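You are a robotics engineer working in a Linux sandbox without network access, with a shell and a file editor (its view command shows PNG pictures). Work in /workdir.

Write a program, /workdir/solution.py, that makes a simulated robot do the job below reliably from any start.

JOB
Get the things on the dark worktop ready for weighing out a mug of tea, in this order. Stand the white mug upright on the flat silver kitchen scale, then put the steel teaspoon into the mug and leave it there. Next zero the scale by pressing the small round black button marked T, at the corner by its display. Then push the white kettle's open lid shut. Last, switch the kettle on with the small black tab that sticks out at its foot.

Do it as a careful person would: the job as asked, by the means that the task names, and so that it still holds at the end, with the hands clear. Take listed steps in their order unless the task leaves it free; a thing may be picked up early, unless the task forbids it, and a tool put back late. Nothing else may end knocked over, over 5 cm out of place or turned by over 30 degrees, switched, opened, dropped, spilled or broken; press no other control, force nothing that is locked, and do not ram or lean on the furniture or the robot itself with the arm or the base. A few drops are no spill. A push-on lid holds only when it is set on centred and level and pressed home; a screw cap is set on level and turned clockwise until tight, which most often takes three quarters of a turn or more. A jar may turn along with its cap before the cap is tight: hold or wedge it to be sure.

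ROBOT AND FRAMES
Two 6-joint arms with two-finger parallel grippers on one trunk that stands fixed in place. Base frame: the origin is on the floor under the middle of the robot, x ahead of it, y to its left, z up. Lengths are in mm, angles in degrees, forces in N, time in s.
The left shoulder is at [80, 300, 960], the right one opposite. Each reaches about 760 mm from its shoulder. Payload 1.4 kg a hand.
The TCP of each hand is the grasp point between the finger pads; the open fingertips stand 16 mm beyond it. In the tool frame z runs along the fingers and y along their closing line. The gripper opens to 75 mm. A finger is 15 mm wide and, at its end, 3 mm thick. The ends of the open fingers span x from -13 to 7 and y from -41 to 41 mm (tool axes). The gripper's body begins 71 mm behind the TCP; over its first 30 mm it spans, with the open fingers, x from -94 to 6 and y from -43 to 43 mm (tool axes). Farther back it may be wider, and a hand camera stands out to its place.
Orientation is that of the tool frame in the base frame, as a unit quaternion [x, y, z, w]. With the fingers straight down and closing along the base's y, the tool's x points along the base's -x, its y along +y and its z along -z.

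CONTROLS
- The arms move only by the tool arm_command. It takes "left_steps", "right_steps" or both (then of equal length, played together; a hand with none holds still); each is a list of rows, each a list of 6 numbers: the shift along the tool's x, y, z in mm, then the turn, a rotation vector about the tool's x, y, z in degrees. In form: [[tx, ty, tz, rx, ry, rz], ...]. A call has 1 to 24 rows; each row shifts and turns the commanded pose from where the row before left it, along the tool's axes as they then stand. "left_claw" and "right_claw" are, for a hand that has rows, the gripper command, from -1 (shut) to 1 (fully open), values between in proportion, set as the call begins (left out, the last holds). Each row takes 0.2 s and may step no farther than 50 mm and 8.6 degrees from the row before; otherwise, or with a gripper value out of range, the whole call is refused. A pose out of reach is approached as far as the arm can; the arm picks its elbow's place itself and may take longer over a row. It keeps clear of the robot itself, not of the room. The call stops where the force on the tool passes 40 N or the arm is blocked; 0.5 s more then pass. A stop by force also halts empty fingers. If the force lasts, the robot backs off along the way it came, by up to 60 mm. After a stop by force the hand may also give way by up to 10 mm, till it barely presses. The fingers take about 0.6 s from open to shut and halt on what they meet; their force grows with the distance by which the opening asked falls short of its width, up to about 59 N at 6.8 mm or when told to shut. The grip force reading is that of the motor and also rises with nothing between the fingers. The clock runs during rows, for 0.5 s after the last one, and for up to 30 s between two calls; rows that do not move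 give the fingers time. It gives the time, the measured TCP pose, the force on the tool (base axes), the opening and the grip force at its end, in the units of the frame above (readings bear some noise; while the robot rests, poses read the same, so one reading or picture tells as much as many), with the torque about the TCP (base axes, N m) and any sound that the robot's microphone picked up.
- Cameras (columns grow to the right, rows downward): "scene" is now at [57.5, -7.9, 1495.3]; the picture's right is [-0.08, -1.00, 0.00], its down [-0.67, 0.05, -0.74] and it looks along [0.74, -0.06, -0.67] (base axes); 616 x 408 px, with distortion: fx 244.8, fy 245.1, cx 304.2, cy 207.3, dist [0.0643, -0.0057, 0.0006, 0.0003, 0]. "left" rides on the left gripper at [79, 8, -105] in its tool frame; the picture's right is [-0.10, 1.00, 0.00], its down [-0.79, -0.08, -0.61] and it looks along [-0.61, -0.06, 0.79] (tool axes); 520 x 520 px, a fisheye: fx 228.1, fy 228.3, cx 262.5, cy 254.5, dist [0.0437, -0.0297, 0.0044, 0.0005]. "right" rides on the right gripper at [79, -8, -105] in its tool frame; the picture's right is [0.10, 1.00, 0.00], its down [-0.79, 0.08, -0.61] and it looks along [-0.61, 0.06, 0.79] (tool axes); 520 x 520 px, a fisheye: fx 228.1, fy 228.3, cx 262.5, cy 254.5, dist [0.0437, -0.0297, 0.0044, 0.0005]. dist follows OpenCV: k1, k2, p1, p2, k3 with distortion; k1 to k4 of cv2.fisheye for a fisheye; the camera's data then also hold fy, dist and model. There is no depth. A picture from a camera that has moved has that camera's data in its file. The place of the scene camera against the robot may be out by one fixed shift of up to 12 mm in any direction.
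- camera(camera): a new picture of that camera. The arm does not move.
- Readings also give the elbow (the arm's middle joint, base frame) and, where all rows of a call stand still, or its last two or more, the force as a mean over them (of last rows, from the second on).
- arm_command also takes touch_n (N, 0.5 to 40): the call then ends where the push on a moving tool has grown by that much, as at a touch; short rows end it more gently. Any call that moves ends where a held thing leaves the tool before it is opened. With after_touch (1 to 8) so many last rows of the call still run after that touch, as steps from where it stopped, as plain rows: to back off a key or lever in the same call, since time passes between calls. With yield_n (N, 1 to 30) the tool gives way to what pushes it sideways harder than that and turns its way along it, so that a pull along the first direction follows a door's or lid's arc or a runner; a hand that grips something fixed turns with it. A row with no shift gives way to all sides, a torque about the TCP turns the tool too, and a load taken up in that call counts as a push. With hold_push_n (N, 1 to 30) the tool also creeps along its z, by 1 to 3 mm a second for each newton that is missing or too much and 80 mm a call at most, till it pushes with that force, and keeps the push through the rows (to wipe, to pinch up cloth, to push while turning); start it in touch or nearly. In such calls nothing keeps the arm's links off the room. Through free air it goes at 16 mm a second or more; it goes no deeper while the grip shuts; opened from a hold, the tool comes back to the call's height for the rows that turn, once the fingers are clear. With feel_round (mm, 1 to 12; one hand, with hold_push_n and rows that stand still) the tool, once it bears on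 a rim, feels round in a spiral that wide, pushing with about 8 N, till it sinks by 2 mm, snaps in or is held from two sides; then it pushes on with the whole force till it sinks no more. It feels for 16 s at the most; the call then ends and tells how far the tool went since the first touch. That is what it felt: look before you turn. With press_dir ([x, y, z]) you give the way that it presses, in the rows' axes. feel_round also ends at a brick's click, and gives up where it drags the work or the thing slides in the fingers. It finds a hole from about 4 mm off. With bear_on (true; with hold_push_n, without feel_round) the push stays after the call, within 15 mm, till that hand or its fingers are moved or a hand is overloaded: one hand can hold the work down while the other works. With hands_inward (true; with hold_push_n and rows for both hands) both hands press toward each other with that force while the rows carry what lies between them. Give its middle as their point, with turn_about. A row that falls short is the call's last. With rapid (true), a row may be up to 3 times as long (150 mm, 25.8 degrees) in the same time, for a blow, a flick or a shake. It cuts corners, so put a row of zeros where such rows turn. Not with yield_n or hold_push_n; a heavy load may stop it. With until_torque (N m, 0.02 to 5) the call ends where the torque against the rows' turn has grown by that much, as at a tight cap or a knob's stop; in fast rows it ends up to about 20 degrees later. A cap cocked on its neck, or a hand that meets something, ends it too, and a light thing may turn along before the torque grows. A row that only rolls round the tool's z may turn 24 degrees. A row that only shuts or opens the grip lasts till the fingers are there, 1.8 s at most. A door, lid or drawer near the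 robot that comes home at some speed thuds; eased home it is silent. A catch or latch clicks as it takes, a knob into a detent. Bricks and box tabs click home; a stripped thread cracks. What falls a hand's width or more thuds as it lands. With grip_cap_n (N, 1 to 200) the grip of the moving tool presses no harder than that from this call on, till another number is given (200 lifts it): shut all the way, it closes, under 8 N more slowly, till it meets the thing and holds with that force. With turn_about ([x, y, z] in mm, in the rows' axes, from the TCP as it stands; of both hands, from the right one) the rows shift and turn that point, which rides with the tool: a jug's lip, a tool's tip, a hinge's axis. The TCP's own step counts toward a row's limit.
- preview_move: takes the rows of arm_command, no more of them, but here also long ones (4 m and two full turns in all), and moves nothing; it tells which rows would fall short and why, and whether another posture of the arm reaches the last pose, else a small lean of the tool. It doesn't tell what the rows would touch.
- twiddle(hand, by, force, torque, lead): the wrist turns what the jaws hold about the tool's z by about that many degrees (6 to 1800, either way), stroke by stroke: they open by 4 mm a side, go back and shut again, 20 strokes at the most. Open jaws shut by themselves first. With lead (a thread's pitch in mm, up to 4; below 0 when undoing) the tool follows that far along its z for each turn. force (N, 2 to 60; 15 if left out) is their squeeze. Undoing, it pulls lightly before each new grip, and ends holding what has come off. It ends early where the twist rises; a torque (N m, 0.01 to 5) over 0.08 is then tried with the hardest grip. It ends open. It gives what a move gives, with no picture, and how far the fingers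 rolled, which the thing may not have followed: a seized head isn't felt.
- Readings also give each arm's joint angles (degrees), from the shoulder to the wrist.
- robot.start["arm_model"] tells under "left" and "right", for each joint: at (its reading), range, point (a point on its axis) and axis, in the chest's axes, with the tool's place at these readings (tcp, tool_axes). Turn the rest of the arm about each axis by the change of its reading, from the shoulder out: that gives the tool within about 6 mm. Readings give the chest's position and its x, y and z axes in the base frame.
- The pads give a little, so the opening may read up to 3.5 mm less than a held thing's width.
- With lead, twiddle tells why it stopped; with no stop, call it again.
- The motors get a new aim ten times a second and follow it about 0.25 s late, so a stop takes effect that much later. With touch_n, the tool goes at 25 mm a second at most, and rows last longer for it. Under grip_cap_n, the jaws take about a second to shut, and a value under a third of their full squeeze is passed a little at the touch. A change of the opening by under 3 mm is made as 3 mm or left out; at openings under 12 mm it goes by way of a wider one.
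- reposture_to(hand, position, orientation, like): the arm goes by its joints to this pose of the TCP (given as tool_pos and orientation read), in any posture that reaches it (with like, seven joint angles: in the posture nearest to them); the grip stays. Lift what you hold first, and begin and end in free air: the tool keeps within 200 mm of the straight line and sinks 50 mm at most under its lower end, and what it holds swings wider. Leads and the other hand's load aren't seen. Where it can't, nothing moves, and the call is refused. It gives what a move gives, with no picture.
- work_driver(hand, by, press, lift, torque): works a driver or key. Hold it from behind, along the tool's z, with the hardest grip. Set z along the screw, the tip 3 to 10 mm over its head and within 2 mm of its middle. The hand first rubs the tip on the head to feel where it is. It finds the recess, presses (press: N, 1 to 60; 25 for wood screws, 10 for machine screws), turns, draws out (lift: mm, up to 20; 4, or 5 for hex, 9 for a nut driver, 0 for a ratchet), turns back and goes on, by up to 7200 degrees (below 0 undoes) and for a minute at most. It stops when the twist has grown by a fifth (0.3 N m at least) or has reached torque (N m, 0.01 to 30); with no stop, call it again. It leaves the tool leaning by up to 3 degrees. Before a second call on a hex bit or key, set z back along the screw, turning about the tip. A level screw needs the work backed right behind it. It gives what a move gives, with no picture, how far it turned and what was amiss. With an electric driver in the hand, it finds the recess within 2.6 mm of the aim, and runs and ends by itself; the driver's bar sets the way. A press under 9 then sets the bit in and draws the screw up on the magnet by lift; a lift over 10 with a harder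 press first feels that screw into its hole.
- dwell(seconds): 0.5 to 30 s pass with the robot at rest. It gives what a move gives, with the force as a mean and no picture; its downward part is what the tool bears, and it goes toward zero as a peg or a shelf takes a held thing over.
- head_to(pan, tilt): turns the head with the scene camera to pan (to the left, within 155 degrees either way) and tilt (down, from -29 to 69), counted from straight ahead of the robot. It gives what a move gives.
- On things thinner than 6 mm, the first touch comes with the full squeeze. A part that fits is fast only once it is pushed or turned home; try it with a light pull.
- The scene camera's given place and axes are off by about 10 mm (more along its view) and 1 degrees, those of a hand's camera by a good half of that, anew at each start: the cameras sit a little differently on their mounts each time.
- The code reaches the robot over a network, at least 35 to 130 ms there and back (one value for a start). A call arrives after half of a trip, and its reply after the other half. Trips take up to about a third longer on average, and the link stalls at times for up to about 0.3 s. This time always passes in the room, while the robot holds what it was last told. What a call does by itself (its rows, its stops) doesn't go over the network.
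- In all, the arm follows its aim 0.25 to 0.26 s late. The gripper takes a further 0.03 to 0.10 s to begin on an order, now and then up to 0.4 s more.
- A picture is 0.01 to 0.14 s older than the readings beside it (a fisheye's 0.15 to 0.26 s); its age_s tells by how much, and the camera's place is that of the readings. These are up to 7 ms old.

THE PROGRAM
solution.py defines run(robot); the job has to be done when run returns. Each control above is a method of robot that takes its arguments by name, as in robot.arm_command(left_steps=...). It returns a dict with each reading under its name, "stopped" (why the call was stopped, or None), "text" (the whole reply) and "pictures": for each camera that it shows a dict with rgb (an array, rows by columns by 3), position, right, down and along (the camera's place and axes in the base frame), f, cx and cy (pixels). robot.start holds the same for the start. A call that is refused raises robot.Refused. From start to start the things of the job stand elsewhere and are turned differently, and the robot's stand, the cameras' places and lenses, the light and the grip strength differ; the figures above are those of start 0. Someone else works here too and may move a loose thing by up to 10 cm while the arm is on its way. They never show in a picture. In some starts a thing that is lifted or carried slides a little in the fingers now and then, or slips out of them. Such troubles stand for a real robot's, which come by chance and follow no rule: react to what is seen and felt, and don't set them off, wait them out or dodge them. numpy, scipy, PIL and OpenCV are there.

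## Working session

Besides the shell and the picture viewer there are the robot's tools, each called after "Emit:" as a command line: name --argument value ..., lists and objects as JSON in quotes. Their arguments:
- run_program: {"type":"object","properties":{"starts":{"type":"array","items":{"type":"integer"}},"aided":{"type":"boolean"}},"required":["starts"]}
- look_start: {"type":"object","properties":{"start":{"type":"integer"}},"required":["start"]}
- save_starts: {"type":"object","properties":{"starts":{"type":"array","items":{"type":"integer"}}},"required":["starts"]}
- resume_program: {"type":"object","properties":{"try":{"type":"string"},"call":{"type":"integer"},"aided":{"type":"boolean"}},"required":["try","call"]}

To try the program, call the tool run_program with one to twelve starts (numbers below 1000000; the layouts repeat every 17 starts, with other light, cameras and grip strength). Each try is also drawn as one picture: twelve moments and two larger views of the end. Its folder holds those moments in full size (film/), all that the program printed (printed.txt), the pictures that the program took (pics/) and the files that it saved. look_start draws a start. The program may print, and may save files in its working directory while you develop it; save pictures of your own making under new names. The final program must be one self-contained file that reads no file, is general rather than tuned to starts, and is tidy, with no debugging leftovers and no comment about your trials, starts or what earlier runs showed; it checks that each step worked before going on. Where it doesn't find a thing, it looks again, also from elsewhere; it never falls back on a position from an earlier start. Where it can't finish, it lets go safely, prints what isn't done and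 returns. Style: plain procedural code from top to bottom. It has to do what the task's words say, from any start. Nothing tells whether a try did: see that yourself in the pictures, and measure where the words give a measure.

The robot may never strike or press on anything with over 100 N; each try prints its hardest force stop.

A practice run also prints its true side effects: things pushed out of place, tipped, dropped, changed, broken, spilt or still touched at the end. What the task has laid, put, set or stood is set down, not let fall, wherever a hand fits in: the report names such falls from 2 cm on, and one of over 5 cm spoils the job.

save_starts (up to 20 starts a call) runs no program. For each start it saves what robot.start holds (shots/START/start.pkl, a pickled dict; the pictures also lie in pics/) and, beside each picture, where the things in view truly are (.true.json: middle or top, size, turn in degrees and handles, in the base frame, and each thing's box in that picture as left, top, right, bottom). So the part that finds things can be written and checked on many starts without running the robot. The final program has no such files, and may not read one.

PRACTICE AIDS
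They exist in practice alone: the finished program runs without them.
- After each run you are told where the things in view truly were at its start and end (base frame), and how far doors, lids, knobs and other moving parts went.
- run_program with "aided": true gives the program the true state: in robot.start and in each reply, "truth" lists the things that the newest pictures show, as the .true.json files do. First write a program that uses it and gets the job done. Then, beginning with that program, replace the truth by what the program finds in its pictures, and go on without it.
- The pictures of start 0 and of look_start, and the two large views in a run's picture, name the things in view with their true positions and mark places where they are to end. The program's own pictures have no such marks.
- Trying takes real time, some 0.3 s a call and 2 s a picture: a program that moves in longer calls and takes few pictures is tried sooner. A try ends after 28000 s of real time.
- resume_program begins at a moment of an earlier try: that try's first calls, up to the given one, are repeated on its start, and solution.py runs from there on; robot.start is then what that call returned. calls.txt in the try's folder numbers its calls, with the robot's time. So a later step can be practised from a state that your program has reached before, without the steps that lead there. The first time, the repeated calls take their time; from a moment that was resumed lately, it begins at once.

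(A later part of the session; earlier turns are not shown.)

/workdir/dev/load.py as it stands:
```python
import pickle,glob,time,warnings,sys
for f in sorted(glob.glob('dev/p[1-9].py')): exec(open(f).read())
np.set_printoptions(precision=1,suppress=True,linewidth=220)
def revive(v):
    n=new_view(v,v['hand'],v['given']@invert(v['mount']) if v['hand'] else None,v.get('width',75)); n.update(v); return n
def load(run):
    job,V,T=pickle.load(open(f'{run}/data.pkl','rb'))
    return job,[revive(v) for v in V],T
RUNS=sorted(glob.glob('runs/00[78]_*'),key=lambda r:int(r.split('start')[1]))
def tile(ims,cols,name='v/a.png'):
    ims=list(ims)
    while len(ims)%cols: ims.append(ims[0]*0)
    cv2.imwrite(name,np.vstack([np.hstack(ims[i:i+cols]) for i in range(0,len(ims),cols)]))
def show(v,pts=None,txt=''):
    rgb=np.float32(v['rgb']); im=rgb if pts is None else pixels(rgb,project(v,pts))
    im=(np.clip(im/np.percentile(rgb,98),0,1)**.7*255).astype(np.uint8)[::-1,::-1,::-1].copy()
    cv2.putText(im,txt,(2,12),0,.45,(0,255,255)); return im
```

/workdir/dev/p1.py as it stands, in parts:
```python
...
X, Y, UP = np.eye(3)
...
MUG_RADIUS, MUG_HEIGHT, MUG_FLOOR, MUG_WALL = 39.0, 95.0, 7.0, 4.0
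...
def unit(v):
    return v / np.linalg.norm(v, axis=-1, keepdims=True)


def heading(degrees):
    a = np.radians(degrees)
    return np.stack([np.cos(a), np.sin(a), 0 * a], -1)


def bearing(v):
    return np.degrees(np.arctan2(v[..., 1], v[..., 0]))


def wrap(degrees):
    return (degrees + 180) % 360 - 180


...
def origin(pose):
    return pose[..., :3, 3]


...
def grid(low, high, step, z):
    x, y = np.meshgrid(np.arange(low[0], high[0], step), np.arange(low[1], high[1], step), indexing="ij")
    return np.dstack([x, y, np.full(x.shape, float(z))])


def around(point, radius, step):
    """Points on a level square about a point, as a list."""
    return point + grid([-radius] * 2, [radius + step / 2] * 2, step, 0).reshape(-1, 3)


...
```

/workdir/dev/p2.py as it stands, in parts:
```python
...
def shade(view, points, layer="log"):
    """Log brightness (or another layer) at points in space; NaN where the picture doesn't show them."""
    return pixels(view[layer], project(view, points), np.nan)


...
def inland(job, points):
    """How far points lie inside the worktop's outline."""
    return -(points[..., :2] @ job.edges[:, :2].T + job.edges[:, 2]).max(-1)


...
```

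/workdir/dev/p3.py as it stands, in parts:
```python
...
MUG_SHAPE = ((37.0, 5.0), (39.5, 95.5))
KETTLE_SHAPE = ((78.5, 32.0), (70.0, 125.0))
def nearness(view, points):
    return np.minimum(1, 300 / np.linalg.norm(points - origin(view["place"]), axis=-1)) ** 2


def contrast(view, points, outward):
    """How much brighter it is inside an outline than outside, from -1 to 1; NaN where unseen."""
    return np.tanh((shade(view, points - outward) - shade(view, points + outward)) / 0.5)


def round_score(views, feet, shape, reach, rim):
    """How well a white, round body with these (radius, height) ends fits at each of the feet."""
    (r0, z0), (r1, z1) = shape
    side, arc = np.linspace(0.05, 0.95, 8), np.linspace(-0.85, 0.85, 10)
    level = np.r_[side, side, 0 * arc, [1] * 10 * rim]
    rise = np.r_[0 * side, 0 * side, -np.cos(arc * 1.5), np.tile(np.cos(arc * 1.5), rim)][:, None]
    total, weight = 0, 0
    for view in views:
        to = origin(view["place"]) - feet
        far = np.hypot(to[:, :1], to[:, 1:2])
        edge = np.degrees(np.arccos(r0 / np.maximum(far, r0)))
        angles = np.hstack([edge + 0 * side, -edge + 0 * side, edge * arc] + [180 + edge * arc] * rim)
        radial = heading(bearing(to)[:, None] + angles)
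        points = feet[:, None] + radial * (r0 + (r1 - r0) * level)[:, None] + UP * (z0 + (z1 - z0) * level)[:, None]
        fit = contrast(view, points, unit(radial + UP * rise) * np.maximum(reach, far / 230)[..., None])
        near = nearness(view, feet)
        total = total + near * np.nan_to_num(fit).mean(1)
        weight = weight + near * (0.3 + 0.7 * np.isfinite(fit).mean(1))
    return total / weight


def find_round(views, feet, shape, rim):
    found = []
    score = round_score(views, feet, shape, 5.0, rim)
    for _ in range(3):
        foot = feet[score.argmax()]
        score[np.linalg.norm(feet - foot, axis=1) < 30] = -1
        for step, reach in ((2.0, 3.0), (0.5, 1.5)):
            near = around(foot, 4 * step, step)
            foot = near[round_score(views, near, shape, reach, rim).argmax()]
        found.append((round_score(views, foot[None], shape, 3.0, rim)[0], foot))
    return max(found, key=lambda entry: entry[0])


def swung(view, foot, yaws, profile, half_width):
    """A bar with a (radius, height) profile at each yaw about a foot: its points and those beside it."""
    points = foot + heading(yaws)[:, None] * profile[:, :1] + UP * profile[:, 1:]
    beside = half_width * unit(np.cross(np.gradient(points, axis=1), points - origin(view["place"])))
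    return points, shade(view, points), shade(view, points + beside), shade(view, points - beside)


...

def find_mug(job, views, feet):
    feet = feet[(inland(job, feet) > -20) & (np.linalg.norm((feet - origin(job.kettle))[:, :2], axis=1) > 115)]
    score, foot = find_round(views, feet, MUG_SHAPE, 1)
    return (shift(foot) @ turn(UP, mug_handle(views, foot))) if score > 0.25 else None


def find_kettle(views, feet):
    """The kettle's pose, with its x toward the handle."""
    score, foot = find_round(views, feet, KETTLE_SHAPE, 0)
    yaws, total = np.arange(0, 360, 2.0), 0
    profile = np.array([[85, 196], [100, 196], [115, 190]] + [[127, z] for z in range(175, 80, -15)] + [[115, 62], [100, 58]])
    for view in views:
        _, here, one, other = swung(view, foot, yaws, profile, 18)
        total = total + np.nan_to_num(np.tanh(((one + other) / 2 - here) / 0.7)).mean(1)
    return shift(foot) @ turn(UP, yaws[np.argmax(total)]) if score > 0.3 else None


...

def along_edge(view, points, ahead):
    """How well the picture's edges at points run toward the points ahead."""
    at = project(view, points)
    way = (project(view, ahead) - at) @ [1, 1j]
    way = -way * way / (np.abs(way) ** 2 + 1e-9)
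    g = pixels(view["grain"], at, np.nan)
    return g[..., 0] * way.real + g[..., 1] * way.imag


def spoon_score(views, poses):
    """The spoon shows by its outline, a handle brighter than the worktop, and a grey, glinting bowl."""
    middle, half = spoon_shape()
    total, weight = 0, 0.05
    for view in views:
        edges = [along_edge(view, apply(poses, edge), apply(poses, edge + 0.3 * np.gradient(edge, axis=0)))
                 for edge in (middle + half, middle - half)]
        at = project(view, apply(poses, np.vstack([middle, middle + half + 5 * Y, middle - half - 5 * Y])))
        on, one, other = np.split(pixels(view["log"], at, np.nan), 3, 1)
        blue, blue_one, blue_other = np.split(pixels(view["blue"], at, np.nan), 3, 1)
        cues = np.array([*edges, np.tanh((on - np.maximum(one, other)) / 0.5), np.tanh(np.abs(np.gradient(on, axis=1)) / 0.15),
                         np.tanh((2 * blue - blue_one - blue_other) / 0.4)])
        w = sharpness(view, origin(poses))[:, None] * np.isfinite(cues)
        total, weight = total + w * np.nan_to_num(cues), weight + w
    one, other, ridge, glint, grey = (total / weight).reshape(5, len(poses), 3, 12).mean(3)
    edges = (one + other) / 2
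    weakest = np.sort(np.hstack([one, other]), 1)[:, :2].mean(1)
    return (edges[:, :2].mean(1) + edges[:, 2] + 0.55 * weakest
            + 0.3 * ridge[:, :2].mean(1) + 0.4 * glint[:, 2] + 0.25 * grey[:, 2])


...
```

View /workdir/v/a.png

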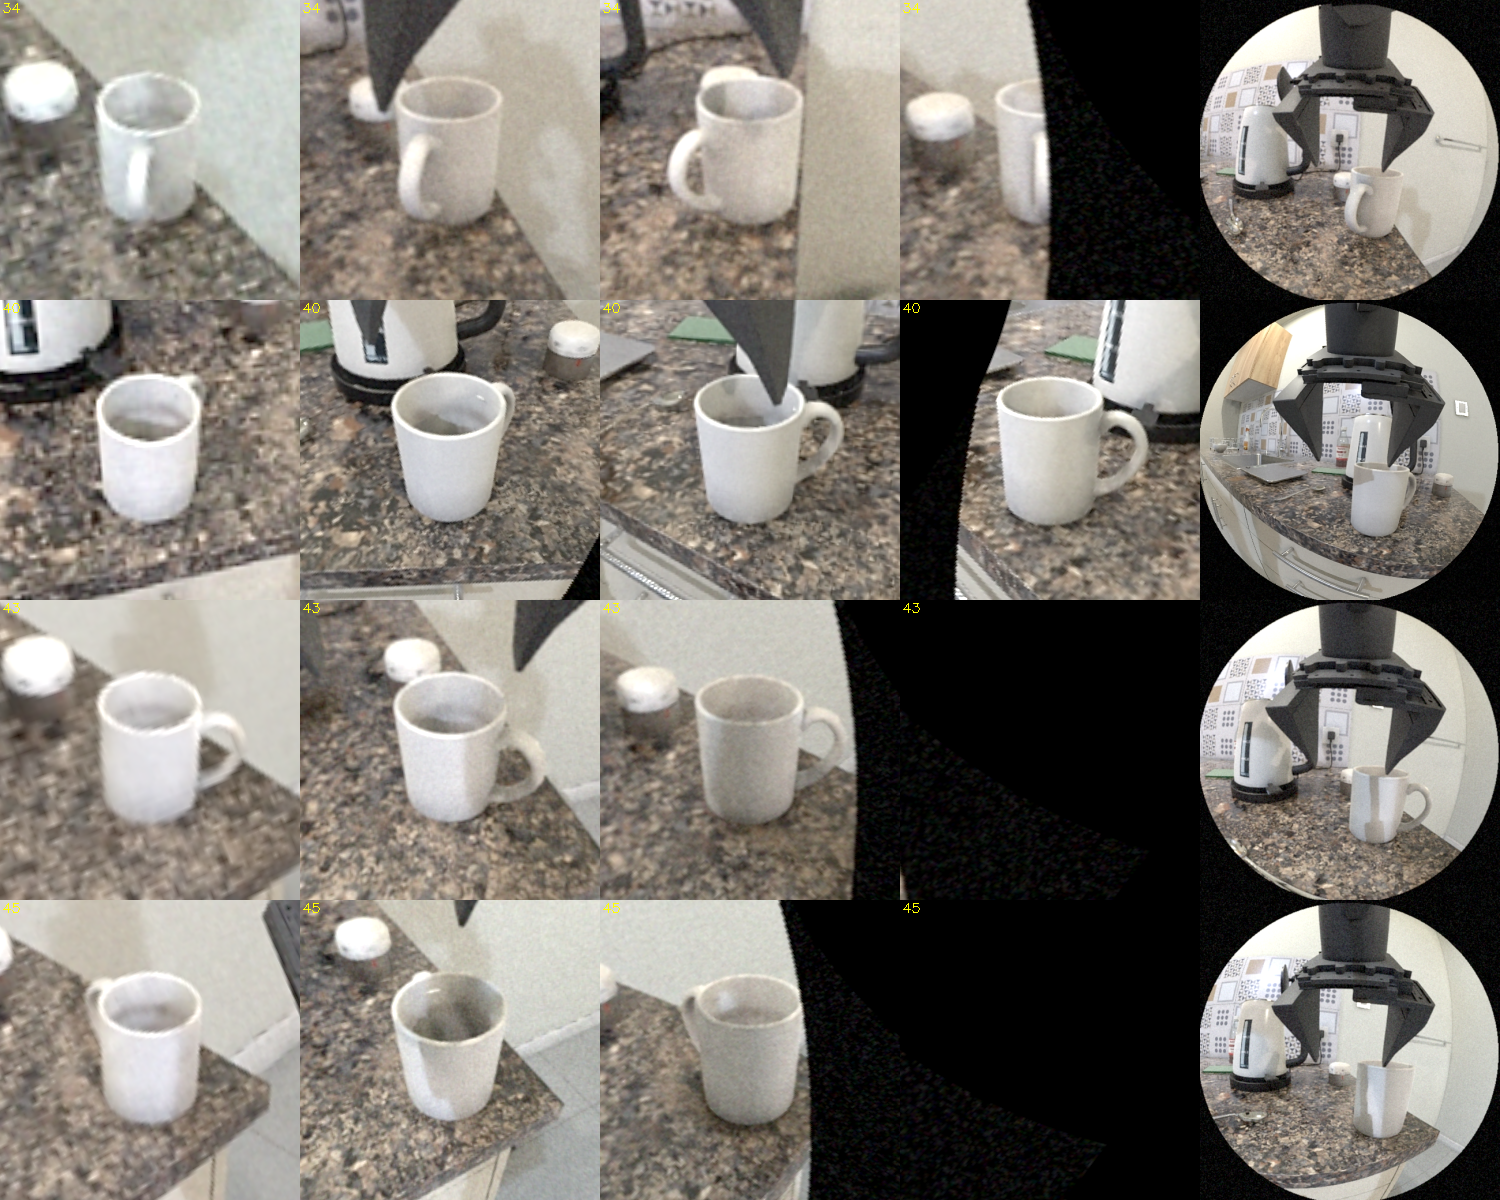

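```bash
cd /workdir; python3 - <<'E'
s=open('dev/p3.py').read()
a=s.index('def along_edge'); b=s.index('def spoon_score'); ae=s[a:b]; s=s[:a]+s[b:]
a=s.index('def round_score'); b=s.index('def find_round')
s=s[:a]+ae+'''def round_score(views, feet, shape, reach, rim):
    """How well a white, round body with these (radius, height) ends, and maybe a rim, fits at each of the feet."""
    (r0, z0), (r1, z1) = shape
    side, arc = np.linspace(0.05, 0.95, 8), np.linspace(-0.85, 0.85, 10)
    level = np.r_[side, side, 0 * arc, [1] * 20 * rim][:, None]
    rise = np.r_[0 * side, 0 * side, -np.cos(arc * 1.5), np.tile(np.cos(arc * 1.5), 2 * rim)][:, None]
    total, weight = 0, 0
    for view in views:
        to = origin(view["place"]) - feet
        far = np.hypot(to[:, :1], to[:, 1:2])
        edge = np.degrees(np.arccos(r0 / np.maximum(far, r0)))
        angles = bearing(to)[:, None] + np.hstack([edge + 0 * side, -edge + 0 * side, edge * arc] + [180 + edge * arc, edge * arc] * rim)
        radial = heading(angles)
        points = feet[:, None] + radial * (r0 + (r1 - r0) * level) + UP * (z0 + (z1 - z0) * level)
        fit = along_edge(view, points, points + np.where(rise == 0, UP, heading(angles + 90)))
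        outward = unit(radial + UP * rise) * np.maximum(reach, far / 230)[..., None]
        fit[:, :36] += contrast(view, points[:, :36], outward[:, :36])
        total, weight = total + nearness(view, feet) * np.nan_to_num(fit).mean(1), weight + nearness(view, feet)
    return total / weight


'''+s[b:]
a=s.index('def swung'); b=s.index('def find_mug')
s=s[:a]+'''def swung(view, foot, yaws, profile):
    """A bar with a (radius, height) profile, at each yaw about a foot: its points, its way, and the way across it."""
    points = foot + heading(yaws)[:, None] * profile[:, :1] + UP * profile[:, 1:]
    way = unit(np.gradient(points, axis=1))
    return points, way, unit(np.cross(way, points - origin(view["place"])))


def mug_handle(views, foot):
    """The handle's yaw; where no view shows it, one at which the mug would hide it."""
    yaws, arc = np.arange(0, 360, 3.0), np.radians(np.linspace(-80, 80, 16))
    profile, total = np.column_stack([42 + 30 * np.cos(arc), 54 + 29 * np.sin(arc)]), 0 * yaws
    for view in views:
        points, way, across = swung(view, foot, yaws, profile)
        body = shade(view, foot + 25 * heading(yaws) + 40 * UP)
        if np.isfinite(body).any():
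            edges = [along_edge(view, points + side * across, points + side * across + way) for side in (5, -5)]
            dark = np.clip((np.nanmedian(body) - shade(view, points) - 0.25) / 0.4, 0, 1)
            sight = points - foot + np.arange(10, 130, 12)[:, None, None, None] * unit(origin(view["place"]) - points)
            hidden = ((np.hypot(sight[..., 0], sight[..., 1]) < MUG_RADIUS) & (sight[..., 2] < MUG_HEIGHT)).any(0)
            score = np.nan_to_num(np.minimum(*edges) + np.mean(edges, 0) - 0.05 - 0.5 * dark)
            total = total + nearness(view, foot) * np.where(hidden, 0, score).mean(1)
    return yaws[np.argmax(total)]


'''+s[b:]
s=s.replace('''        _, here, one, other = swung(view, foot, yaws, profile, 18)
        total = total + np.nan_to_num(np.tanh(((one + other) / 2 - here) / 0.7)).mean(1)''','''        points, _, across = swung(view, foot, yaws, profile)
        darker = (shade(view, points + 18 * across) + shade(view, points - 18 * across)) / 2 - shade(view, points)
        total = total + np.nan_to_num(np.tanh(darker / 0.7)).mean(1)''')
open('dev/p3.py','w').write(s)
E
cat > dev/t.py <<'E'
exec(open('dev/load.py').read())
for r in RUNS:
    job,V,T=load(r); K=V[:7]; t0=time.time()
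    feet = grid((380, -620), (880, 300), 7.0, job.top).reshape(-1, 3)
    sk,fk=find_round(K,feet,KETTLE_SHAPE,0)
    ok=lambda f:f[(np.linalg.norm(f-fk,axis=1)>115)&(inland(job,f)>-40)]
    feet=ok(feet); s,f=find_round(K,feet,MUG_SHAPE,1); s2,_=find_round(K,feet[np.linalg.norm(feet-f,axis=1)>60],MUG_SHAPE,1)
    v=[v for v in V if v['tag']=='mug'][0]; feet=ok(around(origin(job.mug),140,5.0)); s3,f3=find_round([v],feet,MUG_SHAPE,1); s4,_=find_round([v],feet[np.linalg.norm(feet-f3,axis=1)>40],MUG_SHAPE,1)
    print(r[-2:],'kettle %.2f'%sk,fk-origin(job.kettle),'mug %.2f/%.2f'%(s,s2),f-origin(job.mug),'inland %.0f'%inland(job,f),'near %.2f/%.2f'%(s3,s4),f3-origin(job.mug),'handle',wrap(mug_handle(K,f)-T['mug']['yaw']),wrap(mug_handle([v],f3)-T['mug']['yaw']),'%.1f'%(time.time()-t0))
E
time python3 dev/t.py
```

```text
34 kettle 0.90 [0.  0.5 0. ] mug 0.49/0.27 [0.5 0.  0. ] inland 18 near 0.43/0.31 [-0.5  0.5  0. ] handle -1.0 26.0 3.0
35 kettle 1.10 [0.5 0.  0. ] mug 0.48/0.23 [0. 0. 0.] inland 39 near 0.63/0.33 [96.5 10.   0. ] handle 2.0 143.0 3.3
36 kettle 1.14 [ 0.  -0.5  0. ] mug 0.82/0.23 [-0.5  0.   0. ] inland 68 near 0.95/0.32 [-27.   91.5   0. ] handle 1.0 -23.0 3.7
37 kettle 0.91 [0. 0. 0.] mug 0.89/0.21 [0. 0. 0.] inland 87 near 0.79/0.43 [-1.5  0.5  0. ] handle 2.0 143.0 3.5
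38 kettle 0.77 [-0.5  1.   0. ] mug 1.08/0.23 [0. 0. 0.] inland 66 near 0.91/0.35 [-1.  0.  0.] handle 2.0 -169.0 3.3
39 kettle 0.74 [0. 0. 0.] mug 1.05/0.27 [0. 0. 0.] inland 51 near 0.87/0.29 [-2.  0.  0.] handle 1.0 115.0 3.0
40 kettle 0.79 [0. 0. 0.] mug 1.06/0.19 [0. 0. 0.] inland 78 near 0.89/0.35 [-1.  0.  0.] handle 2.0 -109.0 3.2
41 kettle 0.80 [0. 0. 0.] mug 0.94/0.26 [0. 0. 0.] inland 99 near 0.86/0.31 [-1.5  0.   0. ] handle -2.0 1.0 3.2
42 kettle 1.14 [ 0.5 -0.5  0. ] mug 0.67/0.22 [0. 0. 0.] inland 52 near 0.64/0.32 [-0.5  1.   0. ] handle -2.0 -5.0 3.6
43 kettle 1.11 [1. 0. 0.] mug 0.66/0.22 [0. 0. 0.] inland 67 near 0.59/0.37 [-1.   0.5  0. ] handle 3.0 138.0 3.8
44 kettle 1.03 [ 0.5 -0.5  0. ] mug 0.78/0.23 [0. 0. 0.] inland 105 near 0.78/0.41 [-22. -84.   0.] handle 20.0 -148.0 4.1
45 kettle 1.07 [1. 0. 0.] mug 0.53/0.24 [-0.5  0.5  0. ] inland 49 near 0.49/0.30 [-2.  1.  0.] handle 0.0 150.0 4.2
real	0m48.218s
user	0m47.536s
sys	0m1.322s
```

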